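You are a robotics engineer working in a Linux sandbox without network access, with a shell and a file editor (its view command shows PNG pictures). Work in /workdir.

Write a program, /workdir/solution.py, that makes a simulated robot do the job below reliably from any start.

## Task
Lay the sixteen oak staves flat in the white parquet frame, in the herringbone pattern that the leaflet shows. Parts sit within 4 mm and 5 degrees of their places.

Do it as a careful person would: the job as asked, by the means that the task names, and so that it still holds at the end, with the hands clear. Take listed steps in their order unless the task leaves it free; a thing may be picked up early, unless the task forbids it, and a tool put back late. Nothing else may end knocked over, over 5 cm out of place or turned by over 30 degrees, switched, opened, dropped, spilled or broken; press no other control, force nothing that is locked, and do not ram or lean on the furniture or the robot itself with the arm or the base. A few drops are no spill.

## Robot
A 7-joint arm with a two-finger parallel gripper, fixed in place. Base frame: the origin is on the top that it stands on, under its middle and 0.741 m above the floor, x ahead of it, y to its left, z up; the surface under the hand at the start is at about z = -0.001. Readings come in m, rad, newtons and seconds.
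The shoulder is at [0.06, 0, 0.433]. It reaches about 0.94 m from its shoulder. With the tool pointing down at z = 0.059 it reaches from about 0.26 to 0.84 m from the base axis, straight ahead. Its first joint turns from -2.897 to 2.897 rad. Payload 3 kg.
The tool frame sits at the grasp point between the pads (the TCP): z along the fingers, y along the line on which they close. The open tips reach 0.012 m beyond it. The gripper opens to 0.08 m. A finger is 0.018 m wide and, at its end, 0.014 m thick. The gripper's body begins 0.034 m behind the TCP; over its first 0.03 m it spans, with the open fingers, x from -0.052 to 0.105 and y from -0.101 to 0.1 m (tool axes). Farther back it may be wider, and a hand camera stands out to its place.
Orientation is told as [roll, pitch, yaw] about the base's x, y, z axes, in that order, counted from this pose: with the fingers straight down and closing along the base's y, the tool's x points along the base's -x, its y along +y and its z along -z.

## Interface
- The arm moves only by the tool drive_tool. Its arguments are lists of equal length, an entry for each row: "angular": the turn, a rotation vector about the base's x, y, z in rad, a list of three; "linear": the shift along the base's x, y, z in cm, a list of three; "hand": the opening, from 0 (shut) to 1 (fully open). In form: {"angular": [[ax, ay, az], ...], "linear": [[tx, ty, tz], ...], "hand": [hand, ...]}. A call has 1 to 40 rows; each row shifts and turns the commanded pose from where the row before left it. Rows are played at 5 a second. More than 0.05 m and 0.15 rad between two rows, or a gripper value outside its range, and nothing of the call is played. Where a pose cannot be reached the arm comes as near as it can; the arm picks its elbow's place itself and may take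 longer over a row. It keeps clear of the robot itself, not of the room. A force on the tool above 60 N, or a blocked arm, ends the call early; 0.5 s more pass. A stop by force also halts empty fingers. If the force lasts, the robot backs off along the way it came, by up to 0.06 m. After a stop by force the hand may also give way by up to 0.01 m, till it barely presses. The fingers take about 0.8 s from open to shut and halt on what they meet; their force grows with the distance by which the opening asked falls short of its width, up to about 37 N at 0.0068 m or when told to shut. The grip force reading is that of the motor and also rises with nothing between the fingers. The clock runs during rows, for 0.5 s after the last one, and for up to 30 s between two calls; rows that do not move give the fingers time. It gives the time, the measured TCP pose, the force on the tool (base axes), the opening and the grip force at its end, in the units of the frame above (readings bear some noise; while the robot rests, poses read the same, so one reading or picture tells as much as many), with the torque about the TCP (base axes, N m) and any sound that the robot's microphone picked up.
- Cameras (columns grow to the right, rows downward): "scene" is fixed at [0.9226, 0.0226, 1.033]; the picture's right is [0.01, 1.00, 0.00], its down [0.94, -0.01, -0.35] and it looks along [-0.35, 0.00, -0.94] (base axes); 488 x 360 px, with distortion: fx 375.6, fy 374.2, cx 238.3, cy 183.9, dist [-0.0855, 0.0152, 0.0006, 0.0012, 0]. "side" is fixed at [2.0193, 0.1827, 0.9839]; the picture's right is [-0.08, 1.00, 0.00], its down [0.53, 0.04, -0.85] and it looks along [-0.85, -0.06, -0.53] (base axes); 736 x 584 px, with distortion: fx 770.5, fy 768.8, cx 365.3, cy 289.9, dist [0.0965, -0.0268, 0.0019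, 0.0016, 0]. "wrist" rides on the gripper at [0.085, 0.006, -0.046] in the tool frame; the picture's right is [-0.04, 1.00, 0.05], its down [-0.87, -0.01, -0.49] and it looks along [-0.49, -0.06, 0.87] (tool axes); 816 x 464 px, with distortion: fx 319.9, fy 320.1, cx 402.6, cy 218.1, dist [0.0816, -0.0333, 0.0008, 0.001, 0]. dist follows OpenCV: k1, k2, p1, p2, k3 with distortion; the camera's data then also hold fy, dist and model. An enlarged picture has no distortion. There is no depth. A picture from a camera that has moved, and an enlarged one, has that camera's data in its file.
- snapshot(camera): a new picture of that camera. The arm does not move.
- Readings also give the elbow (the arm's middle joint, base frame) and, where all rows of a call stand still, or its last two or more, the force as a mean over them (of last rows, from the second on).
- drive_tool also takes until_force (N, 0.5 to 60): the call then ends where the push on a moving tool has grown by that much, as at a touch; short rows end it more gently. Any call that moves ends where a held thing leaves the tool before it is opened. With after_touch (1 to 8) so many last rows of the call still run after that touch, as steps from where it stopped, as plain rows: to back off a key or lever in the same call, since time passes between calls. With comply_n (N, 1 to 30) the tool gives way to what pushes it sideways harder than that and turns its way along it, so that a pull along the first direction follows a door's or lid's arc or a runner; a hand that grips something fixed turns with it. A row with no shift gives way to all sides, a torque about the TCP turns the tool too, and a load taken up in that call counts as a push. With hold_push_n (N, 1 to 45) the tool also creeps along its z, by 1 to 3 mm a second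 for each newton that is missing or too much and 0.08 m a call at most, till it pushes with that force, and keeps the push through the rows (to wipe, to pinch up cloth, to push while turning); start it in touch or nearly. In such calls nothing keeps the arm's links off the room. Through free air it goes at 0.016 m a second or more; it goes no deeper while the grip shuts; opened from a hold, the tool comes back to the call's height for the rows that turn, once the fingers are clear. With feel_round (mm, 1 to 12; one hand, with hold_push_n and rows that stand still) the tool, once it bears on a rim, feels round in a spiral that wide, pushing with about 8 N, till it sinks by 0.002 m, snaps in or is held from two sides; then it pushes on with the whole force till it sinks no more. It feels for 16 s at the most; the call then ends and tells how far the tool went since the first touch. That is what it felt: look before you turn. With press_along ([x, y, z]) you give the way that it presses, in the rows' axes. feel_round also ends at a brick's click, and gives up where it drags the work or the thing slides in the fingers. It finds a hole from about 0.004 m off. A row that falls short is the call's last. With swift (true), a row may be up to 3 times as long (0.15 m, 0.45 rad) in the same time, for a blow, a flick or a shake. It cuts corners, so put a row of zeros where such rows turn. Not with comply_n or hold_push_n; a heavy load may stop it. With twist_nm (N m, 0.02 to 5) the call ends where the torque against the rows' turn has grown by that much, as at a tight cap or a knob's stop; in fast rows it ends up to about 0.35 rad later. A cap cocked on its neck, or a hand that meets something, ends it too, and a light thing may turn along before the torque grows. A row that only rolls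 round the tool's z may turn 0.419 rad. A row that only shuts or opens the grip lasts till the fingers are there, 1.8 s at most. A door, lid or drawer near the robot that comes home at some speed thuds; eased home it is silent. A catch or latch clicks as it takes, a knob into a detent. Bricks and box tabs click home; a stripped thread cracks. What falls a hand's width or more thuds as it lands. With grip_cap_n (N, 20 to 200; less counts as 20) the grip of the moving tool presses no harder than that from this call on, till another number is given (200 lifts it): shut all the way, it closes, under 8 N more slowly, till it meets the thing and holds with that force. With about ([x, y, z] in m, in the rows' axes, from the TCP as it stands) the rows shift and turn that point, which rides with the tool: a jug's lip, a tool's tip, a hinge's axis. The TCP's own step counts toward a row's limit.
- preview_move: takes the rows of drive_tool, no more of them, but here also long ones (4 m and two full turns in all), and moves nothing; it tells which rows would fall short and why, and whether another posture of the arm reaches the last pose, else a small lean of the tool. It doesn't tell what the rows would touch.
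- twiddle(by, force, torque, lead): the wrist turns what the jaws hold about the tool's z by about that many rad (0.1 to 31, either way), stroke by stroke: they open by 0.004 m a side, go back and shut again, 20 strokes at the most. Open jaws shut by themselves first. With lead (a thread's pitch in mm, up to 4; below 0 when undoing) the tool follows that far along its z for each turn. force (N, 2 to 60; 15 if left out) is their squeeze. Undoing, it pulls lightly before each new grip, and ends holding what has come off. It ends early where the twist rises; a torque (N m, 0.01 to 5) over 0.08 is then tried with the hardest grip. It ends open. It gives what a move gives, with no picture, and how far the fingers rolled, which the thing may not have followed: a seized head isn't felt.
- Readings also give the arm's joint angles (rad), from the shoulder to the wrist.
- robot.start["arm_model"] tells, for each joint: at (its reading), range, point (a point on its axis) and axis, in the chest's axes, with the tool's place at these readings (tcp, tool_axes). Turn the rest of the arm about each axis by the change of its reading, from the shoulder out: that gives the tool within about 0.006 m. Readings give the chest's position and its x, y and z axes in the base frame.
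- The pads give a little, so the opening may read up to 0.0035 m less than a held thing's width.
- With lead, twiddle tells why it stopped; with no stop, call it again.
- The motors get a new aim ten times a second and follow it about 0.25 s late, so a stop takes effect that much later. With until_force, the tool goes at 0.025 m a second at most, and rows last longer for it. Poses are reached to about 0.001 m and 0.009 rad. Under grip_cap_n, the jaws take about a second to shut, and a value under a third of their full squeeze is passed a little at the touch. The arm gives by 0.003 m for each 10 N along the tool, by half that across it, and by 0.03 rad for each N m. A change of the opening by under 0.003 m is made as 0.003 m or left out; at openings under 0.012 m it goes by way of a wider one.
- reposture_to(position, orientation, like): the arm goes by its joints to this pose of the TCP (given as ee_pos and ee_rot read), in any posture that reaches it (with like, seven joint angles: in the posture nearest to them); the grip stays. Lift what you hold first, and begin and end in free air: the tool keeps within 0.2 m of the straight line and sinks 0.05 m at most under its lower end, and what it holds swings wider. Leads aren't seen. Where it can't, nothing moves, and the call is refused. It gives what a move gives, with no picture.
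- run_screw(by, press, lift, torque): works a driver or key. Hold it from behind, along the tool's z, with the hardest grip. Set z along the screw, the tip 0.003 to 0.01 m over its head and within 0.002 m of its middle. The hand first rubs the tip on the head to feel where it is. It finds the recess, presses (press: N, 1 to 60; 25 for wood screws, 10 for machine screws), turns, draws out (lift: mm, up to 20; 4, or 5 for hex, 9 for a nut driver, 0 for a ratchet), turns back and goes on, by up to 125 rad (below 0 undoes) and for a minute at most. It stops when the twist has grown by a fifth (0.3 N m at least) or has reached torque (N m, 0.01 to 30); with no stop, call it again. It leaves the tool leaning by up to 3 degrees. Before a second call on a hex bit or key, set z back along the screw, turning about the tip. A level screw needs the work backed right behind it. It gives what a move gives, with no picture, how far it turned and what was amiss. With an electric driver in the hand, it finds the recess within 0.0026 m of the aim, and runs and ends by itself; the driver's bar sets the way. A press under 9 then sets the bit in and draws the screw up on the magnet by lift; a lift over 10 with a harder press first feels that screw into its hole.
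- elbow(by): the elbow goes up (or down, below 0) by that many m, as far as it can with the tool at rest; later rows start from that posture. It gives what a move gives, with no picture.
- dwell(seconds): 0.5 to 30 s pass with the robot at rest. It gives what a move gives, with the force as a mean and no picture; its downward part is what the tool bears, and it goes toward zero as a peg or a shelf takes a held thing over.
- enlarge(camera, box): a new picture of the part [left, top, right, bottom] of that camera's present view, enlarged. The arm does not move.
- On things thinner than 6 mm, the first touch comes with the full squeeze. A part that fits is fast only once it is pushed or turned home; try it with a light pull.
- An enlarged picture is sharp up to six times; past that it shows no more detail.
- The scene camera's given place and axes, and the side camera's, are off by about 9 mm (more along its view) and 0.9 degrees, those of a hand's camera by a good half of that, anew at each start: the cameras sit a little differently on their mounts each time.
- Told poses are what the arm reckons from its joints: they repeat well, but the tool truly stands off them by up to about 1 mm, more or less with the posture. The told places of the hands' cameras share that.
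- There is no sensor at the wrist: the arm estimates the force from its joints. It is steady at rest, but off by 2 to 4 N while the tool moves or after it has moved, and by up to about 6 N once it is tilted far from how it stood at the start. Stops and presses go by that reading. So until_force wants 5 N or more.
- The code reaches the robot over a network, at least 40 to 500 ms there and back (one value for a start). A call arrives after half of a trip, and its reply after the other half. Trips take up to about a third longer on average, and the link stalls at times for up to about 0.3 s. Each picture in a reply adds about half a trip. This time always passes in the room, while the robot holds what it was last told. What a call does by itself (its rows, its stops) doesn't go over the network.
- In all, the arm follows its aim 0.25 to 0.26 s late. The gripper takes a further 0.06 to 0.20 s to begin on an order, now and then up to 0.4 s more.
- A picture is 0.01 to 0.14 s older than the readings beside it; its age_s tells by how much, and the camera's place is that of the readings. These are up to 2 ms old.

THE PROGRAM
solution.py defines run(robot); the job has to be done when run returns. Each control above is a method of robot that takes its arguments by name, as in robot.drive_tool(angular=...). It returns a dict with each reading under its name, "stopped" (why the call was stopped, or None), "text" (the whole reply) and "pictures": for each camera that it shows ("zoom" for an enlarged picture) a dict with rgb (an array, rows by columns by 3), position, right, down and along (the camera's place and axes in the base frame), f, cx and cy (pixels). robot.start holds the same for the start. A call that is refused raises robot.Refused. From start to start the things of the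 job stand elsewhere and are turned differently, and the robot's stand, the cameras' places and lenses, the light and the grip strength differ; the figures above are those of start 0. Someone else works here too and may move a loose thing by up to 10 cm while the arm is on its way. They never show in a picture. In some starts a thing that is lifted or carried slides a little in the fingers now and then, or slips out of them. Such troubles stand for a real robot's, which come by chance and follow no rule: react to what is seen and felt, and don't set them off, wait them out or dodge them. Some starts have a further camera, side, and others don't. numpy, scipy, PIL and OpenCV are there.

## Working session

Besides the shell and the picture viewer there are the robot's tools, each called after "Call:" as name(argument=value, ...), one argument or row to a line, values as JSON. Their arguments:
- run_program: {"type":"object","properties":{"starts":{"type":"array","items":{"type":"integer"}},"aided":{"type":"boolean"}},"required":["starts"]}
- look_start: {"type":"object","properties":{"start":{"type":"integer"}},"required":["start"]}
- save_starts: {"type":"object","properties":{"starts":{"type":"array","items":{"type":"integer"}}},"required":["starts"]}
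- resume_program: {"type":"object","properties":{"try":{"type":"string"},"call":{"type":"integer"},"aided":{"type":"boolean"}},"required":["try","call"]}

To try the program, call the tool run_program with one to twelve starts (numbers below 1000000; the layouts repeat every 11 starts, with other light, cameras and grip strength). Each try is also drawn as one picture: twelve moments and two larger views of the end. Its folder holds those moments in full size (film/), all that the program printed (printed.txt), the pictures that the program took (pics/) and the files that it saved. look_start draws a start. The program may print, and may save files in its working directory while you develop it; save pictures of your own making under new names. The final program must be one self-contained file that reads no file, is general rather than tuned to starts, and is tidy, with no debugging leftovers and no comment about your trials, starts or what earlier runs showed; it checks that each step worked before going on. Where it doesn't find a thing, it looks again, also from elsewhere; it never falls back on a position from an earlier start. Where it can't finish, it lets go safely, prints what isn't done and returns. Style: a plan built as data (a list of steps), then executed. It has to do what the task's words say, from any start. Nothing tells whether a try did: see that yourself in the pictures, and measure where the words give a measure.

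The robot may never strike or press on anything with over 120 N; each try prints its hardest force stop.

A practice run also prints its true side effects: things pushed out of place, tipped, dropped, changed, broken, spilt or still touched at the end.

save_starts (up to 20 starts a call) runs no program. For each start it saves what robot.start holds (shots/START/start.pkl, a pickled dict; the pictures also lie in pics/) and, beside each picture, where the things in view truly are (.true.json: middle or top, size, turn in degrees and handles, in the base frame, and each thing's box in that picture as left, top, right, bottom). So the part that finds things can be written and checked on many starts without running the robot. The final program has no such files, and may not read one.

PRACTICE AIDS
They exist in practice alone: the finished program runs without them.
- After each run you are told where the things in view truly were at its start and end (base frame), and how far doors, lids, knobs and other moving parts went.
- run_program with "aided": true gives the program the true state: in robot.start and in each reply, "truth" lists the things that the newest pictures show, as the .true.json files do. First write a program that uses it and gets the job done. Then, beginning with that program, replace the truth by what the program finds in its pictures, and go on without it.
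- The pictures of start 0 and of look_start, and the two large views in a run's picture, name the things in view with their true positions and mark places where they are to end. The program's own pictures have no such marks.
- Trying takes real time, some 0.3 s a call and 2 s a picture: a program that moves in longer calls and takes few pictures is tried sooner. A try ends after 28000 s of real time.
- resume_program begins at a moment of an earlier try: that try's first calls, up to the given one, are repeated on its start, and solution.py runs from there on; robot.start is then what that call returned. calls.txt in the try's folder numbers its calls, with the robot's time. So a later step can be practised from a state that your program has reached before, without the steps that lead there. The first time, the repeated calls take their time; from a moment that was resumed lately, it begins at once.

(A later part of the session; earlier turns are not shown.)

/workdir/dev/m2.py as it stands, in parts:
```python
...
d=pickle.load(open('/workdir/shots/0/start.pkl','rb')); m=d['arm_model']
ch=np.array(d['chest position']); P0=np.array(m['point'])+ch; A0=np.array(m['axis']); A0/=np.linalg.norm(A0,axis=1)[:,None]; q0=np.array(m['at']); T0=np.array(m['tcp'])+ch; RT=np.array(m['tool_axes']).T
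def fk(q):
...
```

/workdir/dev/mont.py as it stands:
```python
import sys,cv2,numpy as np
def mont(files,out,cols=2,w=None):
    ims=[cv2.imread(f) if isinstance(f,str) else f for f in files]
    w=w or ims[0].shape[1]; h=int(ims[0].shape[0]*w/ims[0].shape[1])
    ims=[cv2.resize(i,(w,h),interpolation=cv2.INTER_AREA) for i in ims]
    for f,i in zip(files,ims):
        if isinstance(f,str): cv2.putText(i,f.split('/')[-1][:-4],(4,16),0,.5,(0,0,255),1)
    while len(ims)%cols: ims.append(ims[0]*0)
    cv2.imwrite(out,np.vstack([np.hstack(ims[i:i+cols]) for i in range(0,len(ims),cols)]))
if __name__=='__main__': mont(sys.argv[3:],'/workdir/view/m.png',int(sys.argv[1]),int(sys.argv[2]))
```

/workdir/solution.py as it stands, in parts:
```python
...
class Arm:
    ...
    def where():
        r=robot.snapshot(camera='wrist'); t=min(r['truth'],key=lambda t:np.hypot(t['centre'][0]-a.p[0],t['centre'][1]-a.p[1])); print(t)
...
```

```bash
cd /workdir
mkdir -p src && cat > src/a_geometry.py <<'EOF'
"""Lays sixteen oak staves in the parquet frame, in the pattern that the leaflet shows.

The hand camera is calibrated on the frame, the pattern is read off the leaflet, and a list of
steps is built from it. Each stave is taken by the top of its sides, lowered a little off its
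place, slid home, let go and checked.
"""
import itertools
from dataclasses import dataclass, field, replace

import cv2
import numpy as np
from scipy import ndimage
from scipy.optimize import least_squares
from scipy.spatial.transform import Rotation

# The kit's proportions in m; its scale is measured on the frame.
CELLS = 6
PITCH = 0.040
JOINT = 0.0005
THICK = 0.022
FRAME_OUTER = 0.277
FRAME_INNER = 0.241
FRAME_HIGH = 0.024
FRAME_FLOOR = 0.012

# The gripper.
FULL_GAP = 0.08
TIP = 0.012
FINGER_WIDE = 0.018
FINGER_THICK = 0.014

UP = np.array([0.0, 0.0, 1.0])
DOWNWARD = np.diag([-1.0, 1.0, -1.0])
SIGNS = np.array(list(itertools.product((-1.0, 1.0), repeat=3)))


class Setback(Exception):
    """A step did not work out; it may be tried again."""


# ---------------------------------------------------------------- geometry

def turn(vector):
    return cv2.Rodrigues(np.asarray(vector, float))[0]


def turn_z(angle):
    return turn([0.0, 0.0, angle])


def turn_between(start, end):
    return Rotation.from_matrix(end @ start.T).as_rotvec()


def tool_axes(yaw, lean=0.0, roll=0.0):
    """The tool pointing down; a positive lean swings the fingers away from the camera's side."""
    return turn_z(yaw) @ turn([0.0, -lean, 0.0]) @ turn([roll, 0.0, 0.0]) @ DOWNWARD


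def heading(vector):
    return float(np.arctan2(vector[1], vector[0]))


def wrap(angle, period=2 * np.pi):
    return (angle + period / 2) % period - period / 2


def norm(vectors):
    return np.sqrt(np.sum(np.square(vectors), axis=-1))


def at_height(point, z):
    return np.array([point[0], point[1], z])


@dataclass(eq=False)
class Box:
    centre: np.ndarray
    axes: np.ndarray
    half: np.ndarray

    @staticmethod
    def between(low, high):
        low, high = np.array(low, float), np.array(high, float)
        return Box((low + high) / 2, np.eye(3), abs(high - low) / 2)

    @property
    def yaw(self):
        return heading(self.axes[:, 0])

    @property
    def top(self):
        return self.centre[2] + abs(self.axes[2]) @ self.half

    @property
    def bottom(self):
        return self.centre[2] - abs(self.axes[2]) @ self.half

    def local(self, points):
        return (points - self.centre) @ self.axes

    def world(self, points):
        return self.centre + np.asarray(points) @ self.axes.T

    def corners(self):
        return self.world(SIGNS * self.half)

    def grown(self, by):
        return replace(self, half=self.half + by)

    def nudged(self, change):
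        """Shifted along its own axes and turned about them."""
        return replace(self, centre=self.world(change[:3]), axes=self.axes @ turn(change[3:6]))

    def carried(self, origin, axes):
        """Given in a moving frame, now in that frame's parent."""
        return replace(self, centre=origin + axes @ self.centre, axes=axes @ self.axes)

    def relative(self, origin, axes):
        return replace(self, centre=(self.centre - origin) @ axes, axes=axes.T @ self.axes)

    def distance(self, points):
        beyond = abs(self.local(points)) - self.half
        return norm(np.maximum(beyond, 0)) + np.minimum(beyond.max(axis=-1), 0)

    def hides(self, eye, points):
        start = self.local(eye)
        step = self.local(points) - start
        step = np.where(abs(step) < 1e-9, 1e-9, step)
        first, second = (-self.half - start) / step, (self.half - start) / step
        enter = np.minimum(first, second).max(axis=-1)
        leave = np.maximum(first, second).min(axis=-1)
        return (enter < leave) & (enter < 1) & (leave > 0)

    def skin(self, spacing):
        """Points spread over the faces."""
        ticks = [np.linspace(-1, 1, int(np.ceil(2 * h / spacing)) + 1) for h in self.half]
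        grid = np.array(list(itertools.product(*ticks)))
        return self.world(grid[abs(grid).max(axis=1) == 1] * self.half)


@dataclass(eq=False)
class Stave(Box):
    """Its axes run along its grain, its width and its thickness."""
    cells: int = 1
    pale: bool = False

    @property
    def name(self):
        return stave_name(self.cells, self.pale)

    @property
    def tilt(self):
        return float(np.arccos(min(1.0, abs(self.axes[2, 2]))))


def stave_name(cells, pale):
    return f"{('square', 'short', 'long')[cells - 1]} {'pale' if pale else 'dark'} stave"


def stave_half(cells, scale):
    return np.array([cells * PITCH - JOINT, PITCH - JOINT, THICK]) * scale / 2


def frame_box(x, y, table, yaw, scale):
    """The frame; its x runs along the labelled side and its y away from the label."""
    half = np.array([FRAME_OUTER, FRAME_OUTER, FRAME_HIGH]) * scale / 2
    return Box(np.array([x, y, table + half[2]]), turn_z(yaw), half)


def scale_of(frame):
    return 2 * frame.half[0] / FRAME_OUTER


def frame_parts(frame):
    """The floor and the four rims."""
    outer, high = frame.half[0], frame.half[2]
    inner = FRAME_INNER * scale_of(frame) / 2
    parts = [Box.between([-outer, -outer, -high], [outer, outer, FRAME_FLOOR * scale_of(frame) - high])]
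    rim = Box.between([inner, -outer, -high], [outer, outer, high])
    parts += [rim.carried(np.zeros(3), turn_z(k * np.pi / 2)) for k in range(4)]
    return [part.carried(frame.centre, frame.axes) for part in parts]


def finger_boxes(gap):
    """Both fingertips, then both shanks, in the tool frame."""
    inner, wide = gap / 2, FINGER_WIDE / 2
    tips = [Box.between([-wide, side * inner, -0.006], [wide, side * (inner + FINGER_THICK), TIP])
            for side in (-1, 1)]
    shanks = [Box.between([-0.0105, side * (inner + 0.008), -0.036], [0.0105, side * (inner + 0.026), -0.006])
              for side in (-1, 1)]
    return tips + shanks


EOF
cat > src/b_vision.py <<'EOF'
# ---------------------------------------------------------------- pictures

COLOUR_MIX = np.array([[0.33, 0.34, 0.33], [1.5, -1.5, 0.0], [0.5, 0.5, -1.0]], np.float32)
CLEAR_EDGE = 0.025


class View:
    """A picture with its camera; `hand` is the tool's place, axes and opening for a hand camera."""

    def __init__(self, picture, hand=None, mount=None):
        self.rgb = np.asarray(picture["rgb"], np.float32)
        self.size = np.array(self.rgb.shape[1::-1])
        self.focal = np.array([picture["f"], picture.get("fy", picture["f"])])
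        self.middle = np.array([picture["cx"], picture["cy"]])
        self.dist = np.asarray(picture.get("dist", np.zeros(5)), float)
        told = np.column_stack([picture["right"], picture["down"], picture["along"]])
        self.told = np.asarray(picture["position"], float), Rotation.from_matrix(told).as_matrix()
        self.hand = hand
        radius = np.linspace(0, 2.2, 221)
        bent = radius * (1 + self.dist[0] * radius ** 2 + self.dist[1] * radius ** 4 + self.dist[4] * radius ** 6)
        self.widest = radius[np.argmax(np.append(np.diff(bent) < 0.002, True))]
        self.tensors = {}
        self.remount(mount)

    def remount(self, mount):
        """Corrects the told camera pose by a shift and a turn in the camera's axes."""
        margin = 0.012 if mount is None else 0.002
        mount = np.zeros(6) if mount is None else mount
        self.eye = self.told[0] + self.told[1] @ mount[:3]
        self.axes = self.told[1] @ turn(mount[3:])
        self.fingers = []
        if self.hand:
            self.fingers = [box.grown(margin).carried(*self.hand[:2]) for box in finger_boxes(self.hand[2])]

    def project(self, points):
        """Pixels of the points, and whether each lies in the picture."""
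        seen = (points - self.eye) @ self.axes
        depth = np.maximum(seen[..., 2], 1e-3)
        x, y = seen[..., 0] / depth, seen[..., 1] / depth
        square = x * x + y * y
        ahead = (seen[..., 2] > 0.01) & (square < self.widest ** 2)
        square = np.minimum(square, self.widest ** 2)
        k1, k2, p1, p2, k3 = self.dist
        gain = 1 + square * (k1 + square * (k2 + square * k3))
        pixels = np.stack([x * gain + 2 * p1 * x * y + p2 * (square + 2 * x * x),
                           y * gain + p1 * (square + 2 * y * y) + 2 * p2 * x * y], axis=-1)
        pixels = pixels * self.focal + self.middle
        return pixels, ahead & (pixels > 2).all(axis=-1) & (pixels < self.size - 3).all(axis=-1)

    def shows(self, points, covers=()):
        shown = self.project(points)[1]
        for box in (*self.fingers, *covers):
            shown[shown] = ~box.hides(self.eye, points[shown])
        return shown

    def colours(self, points):
        return sample(self.rgb, self.project(points)[0])

    def edge_strength(self, pixels, normals, blur):
        """How sharply the colour changes along the normals, as a share of the brightness."""
        if blur not in self.tensors:
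            mixed = cv2.GaussianBlur(self.rgb @ COLOUR_MIX.T, (0, 0), blur)
            gy, gx = (g * blur / (mixed[..., :1] + 15) for g in np.gradient(mixed, axis=(0, 1)))
            self.tensors[blur] = np.dstack([(gx * gx).sum(2), (gx * gy).sum(2), (gy * gy).sum(2)])
        xx, xy, yy = np.moveaxis(sample(self.tensors[blur], pixels), -1, 0)
        nx, ny = normals[..., 0], normals[..., 1]
        across = xx * nx * nx + 2 * xy * nx * ny + yy * ny * ny
        return np.sqrt(np.maximum(across - 4 * (xx + yy - across), 0))


def sample(image, pixels):
    flat = np.asarray(pixels, np.float32).reshape(-1, 2)
    padded = np.zeros((len(flat) // 1024 + 1, 1024, 2), np.float32)
    padded.reshape(-1, 2)[:len(flat)] = np.clip(flat, -1e4, 1e4)
    values = cv2.remap(image, padded, None, cv2.INTER_LINEAR, borderMode=cv2.BORDER_REPLICATE)
    return values.reshape(-1, *image.shape[2:])[:len(flat)].reshape(*pixels.shape[:-1], *image.shape[2:])


def plane_grid(centre, axes, half, step):
    """Points on a plane; columns run along its x and rows along its y."""
    xs, ys = (np.arange(-int(h / step), int(h / step) + 1) * step for h in half[:2])
    return centre + xs[None, :, None] * axes[:, 0] + ys[:, None, None] * axes[:, 1]


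def warmth(rgb):
    return np.log((rgb[..., 0] + 6) / (rgb[..., 2] + 6))


def normals_of(first, second):
    along = second - first
    along = along / np.maximum(norm(along), 1e-9)[..., None]
    return np.stack([along[..., 1], -along[..., 0]], axis=-1)


def trace_edges(view, pieces, reach, bright_side=None):
    """Finds the edge near each piece of line (n x 2 x 3): its pixel, its normal and its strength."""
    ends = view.project(pieces)[0]
    middles = view.project(pieces.mean(axis=1))[0]
    normals = normals_of(ends[:, 0], ends[:, 1])
    shares = np.linspace(0, 1, 9)[None, :, None]
    line = view.project(pieces[:, :1] * (1 - shares) + pieces[:, 1:] * shares)[0]
    limits = np.maximum(reach * view.focal[0] / ((pieces.mean(axis=1) - view.eye) @ view.axes[:, 2]), 1.6)
    offsets = np.arange(-2 * np.ceil(limits.max()) - 5, 2 * np.ceil(limits.max()) + 6) / 2
    profiles = sample(view.rgb, line[:, None] + offsets[None, :, None, None] * normals[:, None, None]).mean(axis=2)
    slopes = 2 * ndimage.gaussian_filter1d(profiles, 1.5, axis=1, order=1)
    slopes /= profiles.mean(axis=(1, 2), keepdims=True) + 15
    if bright_side is None:
        strength = norm(slopes @ COLOUR_MIX.T)
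    else:
        inward = view.project(pieces.mean(axis=1) * 0.98 + bright_side * 0.02)[0] - middles
        strength = slopes[..., 1:].mean(axis=2) * np.sign((inward * normals).sum(axis=1))[:, None]
    peaks = np.zeros(strength.shape, bool)
    peaks[:, 1:-1] = (strength[:, 1:-1] >= strength[:, :-2]) & (strength[:, 1:-1] > strength[:, 2:])
    away = abs(offsets)[None] / limits[:, None]
    merit = np.where(peaks & (away <= 1), strength * (1 - 0.5 * away ** 2), 0)
    rows, best = np.arange(len(pieces)), merit.argmax(axis=1).clip(1, len(offsets) - 2)
    before, peak, after = (strength[rows, best + k] for k in (-1, 0, 1))
    shift = offsets[best] + 0.25 * np.clip((before - after) / np.minimum(before - 2 * peak + after, -1e-9), -1, 1)
    return middles + shift[:, None] * normals, normals, np.where(merit.max(axis=1) > 0, peak, 0)


def box_outline(half, length, margin):
    """A box's edges cut into pieces, in units of its half sizes, with the two faces at each piece."""
    pieces, faces = [], []
    for axis, first, second in itertools.product(range(3), (-1, 1), (-1, 1)):
        sides = np.eye(3)[[(axis + 1) % 3, (axis + 2) % 3]] * [[first], [second]]
        ticks = np.linspace(-1, 1, max(1, round(2 * half[axis] / length)) + 1) * (1 - margin / half[axis])
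        for ends in zip(ticks, ticks[1:]):
            pieces.append(sides.sum(axis=0) + np.outer(ends, np.eye(3)[axis]))
            faces.append(sides)
    return np.array(pieces), np.array(faces)


def fit_edges(values, spread, pieces_of, reaches, bright_side=None):
    """Adjusts values till modelled edges lie on seen ones.

    pieces_of(values, reach) gives a function from values to (view, pieces) pairs. Returns the
    values and, for each piece, whether a clear edge lies on it.
    """
    prior, spread = np.array(values, float), np.asarray(spread, float)
    values, agree = prior, np.zeros(0, bool)
    for reach in reaches:
        model = pieces_of(values, reach)
        traced = [trace_edges(view, pieces, reach, bright_side) for view, pieces in model(values)]
        if not traced:
            break
        pixels, normals, strength = (np.concatenate(part) for part in zip(*traced))
        weights = np.clip(strength / (2 * CLEAR_EDGE), 0, 1)
        slack = np.concatenate([0.5 + 0.0002 * view.focal[0] / norm(pieces[:, 0] - view.eye)
                                for view, pieces in model(values)])

        def misses(trial):
            modelled = np.concatenate([view.project(pieces.mean(axis=1))[0] for view, pieces in model(trial)])
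            return ((modelled - pixels) * normals).sum(axis=1) / slack

        miss = misses(values)
        slopes = np.column_stack([(misses(values + 1e-5 * unit) - miss) / 1e-5 for unit in np.eye(len(values))])
        change = np.zeros(len(values))
        for tolerance in (8, 4, 2, 1, 1, 0.7, 0.7):
            trust = 4 * weights / (1 + ((miss + slopes @ change) / tolerance) ** 2)
            change = -np.linalg.solve(slopes.T @ (trust[:, None] * slopes) + np.diag(spread ** -2.0),
                                      slopes.T @ (trust * miss) + (values - prior) / spread ** 2)
        values = values + change
        agree = (abs(misses(values)) < 1.8) & (strength > CLEAR_EDGE)
    return values, agree


def turned_image(image, angle):
    """The image turned about its middle on a canvas that holds it, and the map back to its pixels."""
    high, wide = image.shape[:2]
    side = int(np.hypot(high, wide)) + 1
    forward = cv2.getRotationMatrix2D(((wide - 1) / 2, (high - 1) / 2), np.degrees(angle), 1)
    forward[:, 2] += [(side - wide) / 2, (side - high) / 2]
    return cv2.warpAffine(image, forward, (side, side)), cv2.invertAffineTransform(forward)


def window_mean(image, size, offset=(0, 0)):
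    """For each pixel the mean over a window of that size (x, y), that far from it."""
    kernels = []
    for length, shift in zip(size, offset):
        span = int(np.ceil(length / 2 + abs(shift)))
        weights = np.clip(length / 2 + 0.5 - abs(np.arange(-span, span + 1) - shift), 0, 1)
        kernels.append(weights / weights.sum())
    return cv2.sepFilter2D(image, -1, *kernels, borderType=cv2.BORDER_CONSTANT)


# ---------------------------------------------------------------- the frame

def spot_frame(view, table=0.0):
    """Looks for a white square ring round wood: gives its merit and the frame, labelled side unknown."""
    step = 0.004
    grid = plane_grid(np.array([0.35, 0.0, table + FRAME_HIGH]), np.eye(3), (0.6, 0.85), step)
    rgb = view.colours(grid)
    shown = view.project(grid)[1]
    if not shown.any():
        return 0.0, None
    warm = np.clip((warmth(rgb) - np.median(warmth(rgb)[shown])) / 0.3, 0, 1)
    layers = np.dstack([np.log(rgb.min(axis=2) + 10), warm * shown]).astype(np.float32)
    best = 0.0, None
    for yaw in np.radians(np.arange(0, 90, 3)):
        image, back = turned_image(layers, yaw)
        white, wood = image[..., 0], window_mean(image[..., 1], (0.19 / step,) * 2)
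        bars = [window_mean(white, size) for size in ((2, 0.2 / step), (0.2 / step, 2))]
        ridges = [np.clip(bar - np.maximum(np.roll(bar, 4, axis), np.roll(bar, -4, axis)), 0, 0.6)
                  for bar, axis in zip(bars, (1, 0))]
        for radius in range(28, 37):
            ring = sum(np.sqrt(np.roll(ridge, side * radius, axis))
                       for ridge, axis in zip(ridges, (1, 0)) for side in (-1, 1))
            _, merit, _, pixel = cv2.minMaxLoc(ring * wood / 4)
            if merit > best[0]:
                x, y = grid[0, 0, :2] + step * (back @ [*pixel, 1])
                best = merit, frame_box(x, y, table, yaw, 4 * radius * step / (FRAME_OUTER + FRAME_INNER))
    return best


def face_label(frame, views):
    """Turns the frame's axes so that the green label lies on its -y side."""
    strip = np.array([[x, -0.945, 1] for x in np.linspace(-0.35, 0.35, 25)]) * frame.half
    options = [frame.nudged([0, 0, 0, 0, 0, k * np.pi / 2]) for k in range(4)]

    def greenness(option):
        points = option.world(strip)
        rgb = np.concatenate([view.colours(points)[view.shows(points)] for view in views])
        return np.log((rgb[:, 1] + 6) / (rgb[:, 0] + 6)).mean() if len(rgb) else -1.0

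    return max(options, key=greenness)


def rim_pieces(frame, view, covers=()):
    """The pieces of the rim's outer top edge that the view shows against what lies behind it."""
    pieces, faces = box_outline(frame.half, 0.016, 0.003)
    middles = pieces.mean(axis=1)
    on_label = (middles[:, 1] < -0.99) & (abs(middles[:, 0]) < 0.52)
    outward = faces.sum(axis=1) * [1, 1, 0]
    from_within = outward @ (frame.local(view.eye) / frame.half) < 1
    keep = (middles[:, 2] > 0.99) & ~on_label & from_within
    return pieces[keep & view.shows(frame.world(middles * frame.half), covers)]


def fit_frame(frame, views, spread, reaches, covers=()):
    """Refines x, y, z, yaw and scale of the frame; gives it and how many rim pieces agree, of how many."""
    def moved(values):
        return replace(frame.nudged([*values[:3], 0, 0, values[3]]), half=frame.half * (1 + values[4]))

    def pieces_of(values, _):
        chosen = [(view, rim_pieces(moved(values), view, covers)) for view in views]
        return lambda trial: [(view, moved(trial).world(pieces * moved(trial).half))
                              for view, pieces in chosen if len(pieces)]

    values, agree = fit_edges(np.zeros(5), spread, pieces_of, reaches, frame.world([0, 0, frame.half[2]]))
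    return moved(values), int(agree.sum()), len(agree)


def calibrate_mount(frame, views, mount, floor=None):
    """Finds the hand camera's true seat together with the frame; `floor` is its floor's height by touch."""
    def frame_of(values):
        x, y, level, yaw, scale = values[6:]
        return frame_box(x, y, level - FRAME_FLOOR * scale, yaw, scale)

    def pieces_of(values, _):
        chosen = []
        for view in views:
            view.remount(values[:6])
            chosen.append((view, rim_pieces(frame_of(values), view, [box.grown(0.004) for box in view.fingers])))

        def model(trial):
            box = frame_of(trial)
            for view in views:
                view.remount(trial[:6])
            return [(view, box.world(pieces * box.half)) for view, pieces in chosen if len(pieces)]

        return model

    scale = scale_of(frame)
    level = frame.bottom + FRAME_FLOOR * scale if floor is None else floor
    spread = [0.005] * 3 + [0.01] * 3 + [0.05, 0.05, 0.01 if floor is None else 0.00002, 0.2, 0.1]
    values, agree = fit_edges([*mount, *frame.centre[:2], level, frame.yaw, scale], spread, pieces_of,
                              (0.016, 0.012, 0.006, 0.003, 0.002, 0.002), frame.world([0, 0, frame.half[2]]))
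    return values[:6], frame_of(values), float(agree.mean()) if len(agree) else 0.0


EOF
cat > dev/load.py <<'EOF'
import glob,pickle,sys,time
src=''.join(open(f).read() for f in sorted(glob.glob('/workdir/src/*.py')))
open('/workdir/dev/sol.py','w').write(src)
from sol import *
from mont import mont
np.set_printoptions(precision=4,suppress=True,linewidth=200)
def survey(s):
    L=pickle.load(open(glob.glob(f'/workdir/runs/00[67]_start{s}/log.pkl')[0],'rb'))
    V=[View(l['pic'],(np.array(l['pos']),Rotation.from_euler('xyz',l['rot']).as_matrix()@DOWNWARD,l['gap'])) for l in L[:-1]]
    return V,L[-1]
def draw(view,boxes,im=None,col=(0,255,0),k=1):
    if im is None: im=cv2.resize(np.clip(view.rgb[:,:,::-1]*1.2,0,255).astype(np.uint8),None,fx=k,fy=k,interpolation=cv2.INTER_CUBIC)
    for b in boxes:
        P,F=box_outline(b.half,.01,0); e=b.local(view.eye)/b.half
        P=P[((F@e)>1).any(1)]
        u,ok=view.project(b.world(P*b.half))
        for (p,q),o in zip(((u+.5)*k-.5)*16,ok.all(1)):
            if o: cv2.line(im,tuple(p.astype(int)),tuple(q.astype(int)),col,1,cv2.LINE_AA,4)
    return im
STARTS=(11,1,2,3,4,5,6,7,8,9,10)
EOF
cat > dev/t1.py <<'EOF'
from load import *
import json
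for s in range(20):
    d=pickle.load(open(f'/workdir/shots/{s}/start.pkl','rb')); fr=json.load(open(f'/workdir/shots/{s}/pics/000_side.true.json'))['things'][0]
    o=[]
    for c,p in d['pictures'].items():
        t=time.time(); m,f=spot_frame(View(p)); o.append('%s %.2f err %3.0f'%(c,m,1000*norm(f.centre[:2]-fr['centre'][:2]) if f else -1))
    print(s,o,round(time.time()-t,2))
cal={}
for s in STARTS:
    V,T=survey(s); fr=T[0]
    m,f=spot_frame(V[0]); f=face_label(f,[V[0]]); t=time.time()
    C=[V[i] for i in (2,5,6,9)]
    mount,f2,q=calibrate_mount(f,C,np.zeros(6))
    print(s,round(m,2),mount*1000,(f2.centre-fr['centre'])*1000,round(np.degrees(f2.yaw)-fr['yaw'],2),round(2000*f2.half[0]-1000*fr['size'][0],2),round(q,2),round(time.time()-t,2))
    mount,f2,q=calibrate_mount(f2,C,mount,fr['centre'][2]); cal[s]=mount,f2
pickle.dump(cal,open('cal.pkl','wb'))
EOF
cd dev && python3 t1.py
```

```text
0 ['scene 0.70 err   8', 'wrist 0.69 err  17', 'side 0.68 err  18'] 0.44
1 ['scene 0.70 err  13', 'wrist 0.63 err  17', 'side 0.71 err   9'] 0.42
2 ['scene 0.72 err  12', 'wrist 0.72 err  17', 'side 0.69 err  23'] 0.44
3 ['scene 0.65 err  14', 'wrist 0.71 err   8', 'side 0.67 err  19'] 0.41
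4 ['scene 0.55 err  13', 'wrist 0.64 err   2', 'side 0.71 err  22'] 0.46
5 ['scene 0.25 err  62', 'wrist 0.51 err   2', 'side 0.65 err   9'] 0.47
6 ['scene 0.72 err   9', 'wrist 0.37 err  25', 'side 0.69 err   8'] 0.43
7 ['scene 0.36 err  14', 'wrist 0.65 err  10', 'side 0.67 err   5'] 0.42
8 ['scene 0.69 err  27', 'wrist 0.36 err   8', 'side 0.66 err   3'] 0.41
9 ['scene 0.67 err  14', 'wrist 0.56 err  16', 'side 0.65 err  16'] 0.43
10 ['scene 0.26 err   9', 'wrist 0.60 err   8', 'side 0.68 err   9'] 0.4
11 ['scene 0.22 err 294', 'wrist 0.48 err   4', 'side 0.67 err  13'] 0.41
12 ['scene 0.29 err   6', 'wrist 0.58 err   4', 'side 0.66 err   9'] 0.39
13 ['scene 0.70 err  18', 'wrist 0.72 err   5', 'side 0.68 err  13'] 0.41
14 ['scene 0.58 err  11', 'wrist 0.70 err   7', 'side 0.65 err   3'] 0.43
15 ['scene 0.50 err  13', 'wrist 0.71 err   4', 'side 0.71 err  16'] 0.44
16 ['scene 0.54 err  10', 'wrist 0.49 err   5', 'side 0.68 err  25'] 0.44
17 ['scene 0.28 err 284', 'wrist 0.41 err   8', 'side 0.71 err   5'] 0.43
18 ['scene 0.73 err   3', 'wrist 0.34 err   8', 'side 0.69 err   2'] 0.41
19 ['scene 0.46 err   8', 'wrist 0.51 err   7', 'side 0.68 err  11'] 0.48
11 0.72 [ -5.3052  -1.8995  -2.5224   3.7569  12.637  -15.5602] [-0.5966 -0.0713  0.0792] 0.92 2.23 1.0 0.15
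1 0.71 [ -1.3845  -1.3384   4.5032  -1.0802 -13.7256  16.3575] [ 0.993   0.3761 -0.3336] -1.47 4.83 1.0 0.11
2 0.71 [ 1.1584  3.6539  6.2695 -0.0763  2.9765 -0.1322] [-0.3038  0.2515 -0.2778] 0.05 1.52 1.0 0.1
3 0.72 [-0.4922  4.3494 11.1698  4.4548 -3.9009  0.9578] [ 0.9413 -0.7857  0.4221] 0.07 0.69 1.0 0.11
4 0.73 [  3.7933   0.0686 -11.6957   2.8292   1.4199  -1.9176] [0.8314 1.0589 0.6039] -0.63 2.91 1.0 0.11
5 0.71 [  2.4585   0.6725   1.4942 -11.2808  -6.1815  16.6544] [-0.0058 -0.5219  0.9033] -0.78 -3.95 1.0 0.1
6 0.71 [ 5.5043  3.8599  6.3527  2.287  -8.6552 18.5508] [ 1.0347 -0.4667 -0.4682] -1.0 -0.69 1.0 0.09
7 0.71 [ 1.3754  4.987   1.1794 -1.7235 -6.1467 -8.8193] [-0.405  -0.1731 -0.6804] -0.29 -1.38 1.0 0.1
8 0.71 [ 1.9866  0.4354  1.1622  0.1366  3.6581 13.3477] [-1.1563  0.7942 -1.413 ] 178.68 -3.54 1.0 0.1
9 0.66 [  0.6942   2.4461   7.9761 -12.3256  -6.9592  -0.4593] [0.2402 0.3569 1.3393] -0.07 0.02 1.0 0.1
10 0.67 [ -4.6522   1.8506   0.5265   3.1373   9.718  -24.7132] [ 0.8887  0.5904 -3.065 ] 1.98 13.16 1.0 0.1
```

```bash
cd /workdir/dev && cat > t1.py <<'EOF'
from load import *
cal={}; ims=[]
for s in STARTS:
    V,T=survey(s); fr=T[0]
    m,f=spot_frame(V[0]); t=time.time()
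    C=[V[i] for i in (2,5,6,9)]
    mount,f2,q=calibrate_mount(f,C+[V[0]],np.zeros(6)); f2=face_label(f2,C)
    mount,f2,q=calibrate_mount(f2,V,mount)
    print(s,round(m,2),np.round(mount*1000,1),(f2.centre-fr['centre'])*1000,round(np.degrees(f2.yaw)-fr['yaw'],2),round(2000*f2.half[0]-1000*fr['size'][0],2),round(q,2),round(time.time()-t,2))
    mount,f2,q=calibrate_mount(f2,V,mount,fr['centre'][2]); cal[s]=mount,f2
    ims.append(draw(V[7],[f2]))
pickle.dump(cal,open('cal.pkl','wb'))
mont(ims[:6],'/workdir/view/m.png',2)
EOF
python3 t1.py
```

```text
11 0.72 [-3.3 -2.1 -0.8  4.2  2.9  5.4] [-0.673  -0.1722  0.9025] -0.4 -0.2 1.0 0.36
1 0.71 [ -3.4  -1.2   8.1   0.6  -2.9 -10.3] [ 1.1257  0.4788 -0.105 ] 0.19 0.92 1.0 0.36
2 0.71 [ 0.5  3.7  6.9  0.   6.  -4. ] [-0.2051  0.2136  0.1341] 0.34 0.51 1.0 0.35
3 0.72 [-1.1  4.4 11.1  4.4 -1.7  0. ] [ 0.9507 -0.7676  0.3649] 0.19 0.8 1.0 0.37
4 0.73 [ 4.5 -0.4 -8.9  2.   0.5 -5.7] [0.8434 1.0884 0.4305] -0.45 0.36 1.0 0.37
5 0.71 [ 2.2  2.5 -2.3 -8.9 -2.   6.1] [ 0.0555 -0.4861  1.3821] -0.11 0.09 1.0 0.36
6 0.71 [ 5.   4.5  4.6  3.2 -5.1 11.3] [ 1.0781 -0.4542  0.0595] -0.51 0.73 1.0 0.36
7 0.71 [  1.    5.2  -0.8  -2.3  -4.7 -11.3] [-0.3881 -0.1656 -0.3587] -0.13 0.22 1.0 0.35
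8 0.71 [-0.   2.1 -5.3 -0.7 13.9  1.4] [-1.1935  0.5859  1.3189] -0.45 0.61 1.0 0.36
9 0.66 [  1.1   2.3   8.4 -12.4  -9.2   4. ] [0.1501 0.3811 0.6019] -0.34 0.39 1.0 0.36
10 0.67 [-2.1  0.1 12.1  2.5 -0.1 -0.7] [ 0.8195  0.429  -3.2341] 0.43 1.19 1.0 0.37
```

View /workdir/view/m.png

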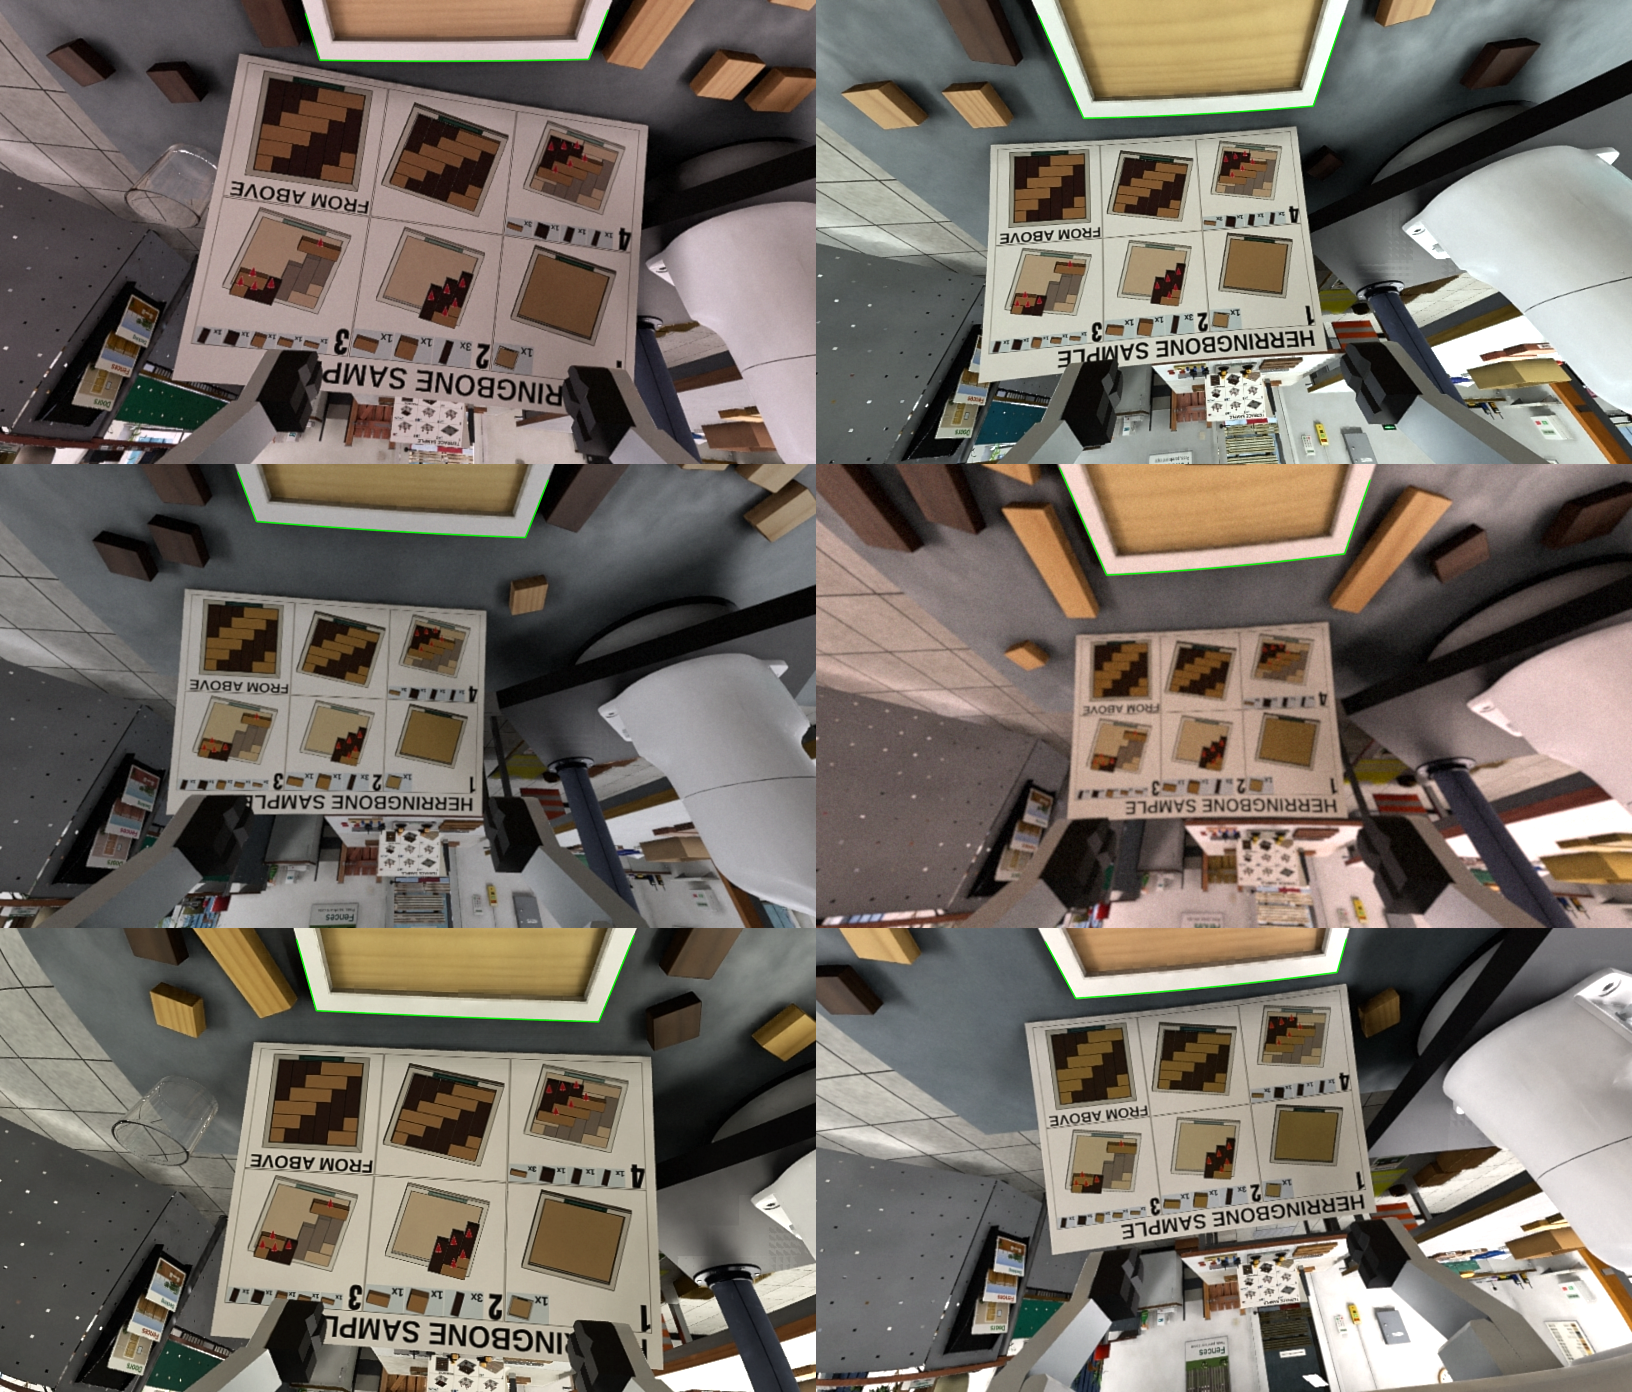

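```bash
cd /workdir/dev && cat > t2.py <<'EOF'
from load import *
from scipy.optimize import minimize
cal=pickle.load(open('cal.pkl','rb')); ims=[]
for s in STARTS:
    V,T=survey(s); mount,fr=cal[s]
    for v in V: v.remount(mount)
    U=[V[i] for i in (7,6,5,4,0)]
    def plane(p):
        A=fr.axes@turn_z(p[1])@turn([np.pi/2-p[2],0,0]); return at_height(fr.world([0,p[0],0]),fr.bottom),A
    def cost(p,b):
        o,A=plane(p); G=plane_grid(o+A[:,1]*.11,A,(.16,.10),.004); I=[]
        for v in U:
            u,ok=v.project(G); g=np.log(sample(v.rgb,u)[...,2]+10); g=cv2.GaussianBlur(g,(0,0),b); I.append((g,ok&v.shows(G) if b<1.5 else ok))
        c=0
        for g,ok in I[1:]:
            m=ok&I[0][1]
            if m.sum()>200: c+=np.corrcoef(g[m],I[0][0][m])[0,1]
        return -c
    t=time.time()
    p=min(([y,a,.45] for y in np.arange(.14,.3,.015) for a in np.arange(-.24,.25,.08)),key=lambda p:cost(p,3))
    r=minimize(cost,p,args=(1,),method='Nelder-Mead',options=dict(initial_simplex=p+np.r_[np.zeros((1,3)),np.diag([.01,.05,.05])],xatol=5e-4,fatol=1e-3))
    print(s,r.x,r.fun,time.time()-t,scale_of(fr))
    o,A=plane(r.x); G=plane_grid(o+A[:,1]*.16,A,(.3,.18),.001)
    im=V[7].colours(G)[::-1,:,::-1].astype(np.uint8).copy()
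    for k in range(0,600,50): cv2.line(im,(k,350),(k,360),(0,0,255)); cv2.line(im,(0,340-k),(10,340-k),(0,0,255))
    ims.append(im)
mont(ims[:9],'/workdir/view/m.png',3)
EOF
python3 t2.py
```

```text
11 [ 0.1666 -0.1768  0.5251] -3.990118516926157 0.9153788089752197 0.9242059255139344
1 [ 0.1796 -0.0238  0.5014] -3.905339236004613 0.959913969039917 1.003232443383038
2 [ 0.245  -0.0446  0.5314] -3.9684169735541692 0.8929896354675293 1.0092048481405846
3 [ 0.2358 -0.027   0.542 ] -3.9845826220134644 0.7670245170593262 1.0031749031839408
4 [0.1825 0.0066 0.5167] -3.9872689755058186 0.7316951751708984 0.9871293243449005
5 [0.1684 0.0207 0.5251] -3.9853211551852987 1.004537582397461 1.0308113240461365
6 [ 0.1588 -0.0019  0.5255] -3.9936511620054542 1.0481956005096436 0.9557403947859446
7 [ 0.1911 -0.1084  0.535 ] -3.9621836360183362 1.1293530464172363 0.9355997271548366
8 [ 0.1582 -0.0069  0.5184] -3.985125330570138 0.7958102226257324 1.036024100388988
9 [ 0.1816 -0.1325  0.5321] -3.908791539977966 0.879218578338623 1.0092441648634793
10 [0.1532 0.0076 0.503 ] -3.9251094683885874 0.7673947811126709 0.9560811722052693
```

View /workdir/view/m.png

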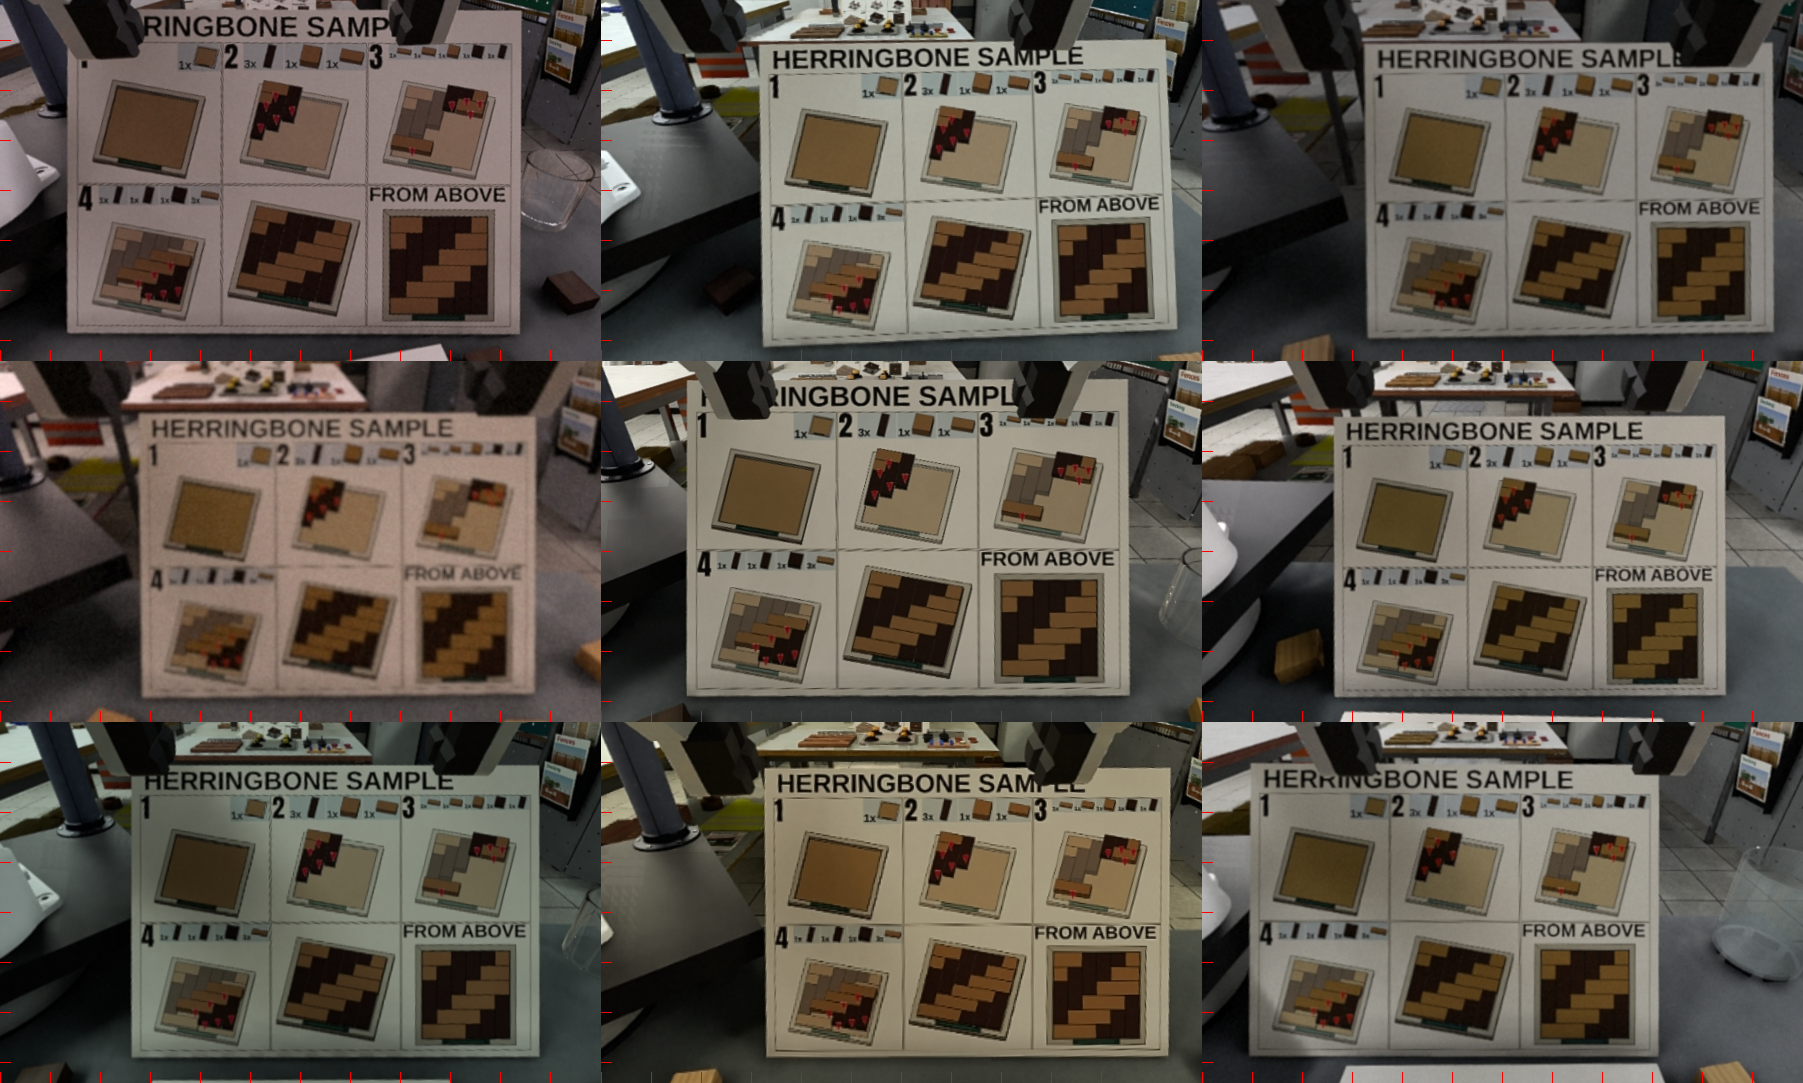

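```bash
cd /workdir/dev && cat > t3.py <<'EOF'
from load import *
cal=pickle.load(open('cal.pkl','rb')); ims=[]
def feat(c): 
    l=np.log(c+6); return np.stack([l[...,0]-l[...,1],l[...,1]-l[...,2],l[...,0]],-1)
np.set_printoptions(precision=2)
for s in STARTS:
    V,T=survey(s); mount,fr=cal[s]
    for v in V: v.remount(mount)
    B=[Stave(np.array(t['centre']),turn_z(np.radians(t['yaw'])),np.array(t['size'])/2,1,'pale' in t['name']) for t in T[1:]]
    G=plane_grid(at_height(fr.centre,fr.bottom),fr.axes,(.36,.14),.005).reshape(-1,3)
    ref=[];D=[];P=[];Tb=[]
    for v in V:
        ok=v.shows(G,[b.grown(.004) for b in B+[fr]]); f=feat(v.colours(G[ok])); r=np.median(f,0); ref.append(r); Tb.append(f-r)
        for b in B:
            g=plane_grid(b.world([0,0,b.half[2]]),b.axes,b.half-.005,.003).reshape(-1,3); ok=v.shows(g)
            if ok.all(): (P if b.pale else D).append(feat(np.median(v.colours(g),0))-r)
    ref=np.array(ref)
    print(s,'ref',ref.mean(0),ref.std(0),'T90',np.percentile(np.concatenate(Tb),90,0)[:2],'dark',np.percentile(D,[2,50,98],0).T.ravel(),'pale',np.percentile(P,[2,50,98],0).T.ravel())
    if s in(1,3,10):
      for k in (1,3):
        f=feat(cv2.GaussianBlur(V[k].rgb,(0,0),.7))-ref[k]; ims.append(cv2.applyColorMap(np.clip((f[...,0]+.5*f[...,1])*600+40,0,255).astype(np.uint8),cv2.COLORMAP_TURBO))
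mont(ims,'/workdir/view/m.png',2,700)
EOF
python3 t3.py
```

```text
11 ref [ 0.05 -0.03  4.42] [0.   0.   0.11] T90 [0.02 0.03] dark [ 0.16  0.27  0.4   0.06  0.14  0.25 -0.28 -0.12  0.12] pale [0.17 0.24 0.34 0.25 0.36 0.43 0.22 0.72 0.88]
1 ref [-0.08  0.    4.33] [0.01 0.   0.12] T90 [0.22 0.1 ] dark [ 0.11  0.34  0.44  0.04  0.17  0.24 -1.47 -0.08  0.19] pale [0.19 0.24 0.3  0.25 0.33 0.39 0.57 0.77 0.97]
2 ref [-0.02 -0.02  4.19] [0.02 0.01 0.2 ] T90 [0.2 0.1] dark [ 0.07  0.2   0.32  0.02  0.09  0.18 -0.46 -0.09  0.25] pale [0.12 0.16 0.26 0.18 0.25 0.34 0.32 0.6  0.92]
3 ref [0.1  0.02 4.7 ] [0.01 0.   0.15] T90 [0.17 0.11] dark [ 0.12  0.27  0.41  0.07  0.2   0.31 -1.18 -0.33  0.01] pale [0.14 0.22 0.28 0.26 0.36 0.46 0.28 0.56 0.77]
4 ref [-0.03  0.03  4.34] [0.01 0.   0.13] T90 [0.19 0.18] dark [ 0.12  0.25  0.35  0.11  0.27  0.44 -0.37 -0.06  0.37] pale [0.14 0.23 0.28 0.37 0.54 0.64 0.53 0.85 1.03]
5 ref [-0.05 -0.02  4.37] [0.01 0.   0.06] T90 [0.2  0.15] dark [ 0.12  0.23  0.34  0.07  0.17  0.33 -0.17  0.07  0.38] pale [ 0.18  0.23  0.35  0.31  0.42  0.72 -0.32  0.93  1.1 ]
6 ref [-0.14  0.04  4.23] [0.01 0.01 0.17] T90 [0.02 0.02] dark [ 0.14  0.24  0.34  0.08  0.19  0.33 -0.81 -0.09  0.28] pale [0.15 0.22 0.25 0.27 0.39 0.46 0.5  0.81 0.96]
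7 ref [-0.01  0.15  4.5 ] [0.01 0.01 0.06] T90 [0.16 0.12] dark [ 0.11  0.23  0.35  0.03  0.12  0.26 -0.22 -0.    0.31] pale [0.11 0.17 0.26 0.19 0.32 0.41 0.59 0.83 1.  ]
8 ref [-0.03 -0.03  4.28] [0.01 0.01 0.17] T90 [0.21 0.2 ] dark [ 0.09  0.22  0.3   0.07  0.21  0.3  -0.11  0.07  0.29] pale [0.12 0.19 0.23 0.25 0.38 0.46 0.66 0.89 1.09]
9 ref [-0.02 -0.05  4.83] [0.01 0.01 0.15] T90 [0.21 0.19] dark [ 0.09  0.24  0.35  0.08  0.21  0.39 -0.34 -0.1   0.15] pale [0.1  0.15 0.25 0.26 0.4  0.57 0.26 0.58 0.77]
10 ref [-0.11  0.12  4.42] [0.01 0.01 0.13] T90 [0.18 0.12] dark [ 0.14  0.29  0.36  0.08  0.19  0.3  -0.56 -0.28  0.35] pale [0.13 0.18 0.25 0.23 0.32 0.41 0.51 0.66 0.91]
```

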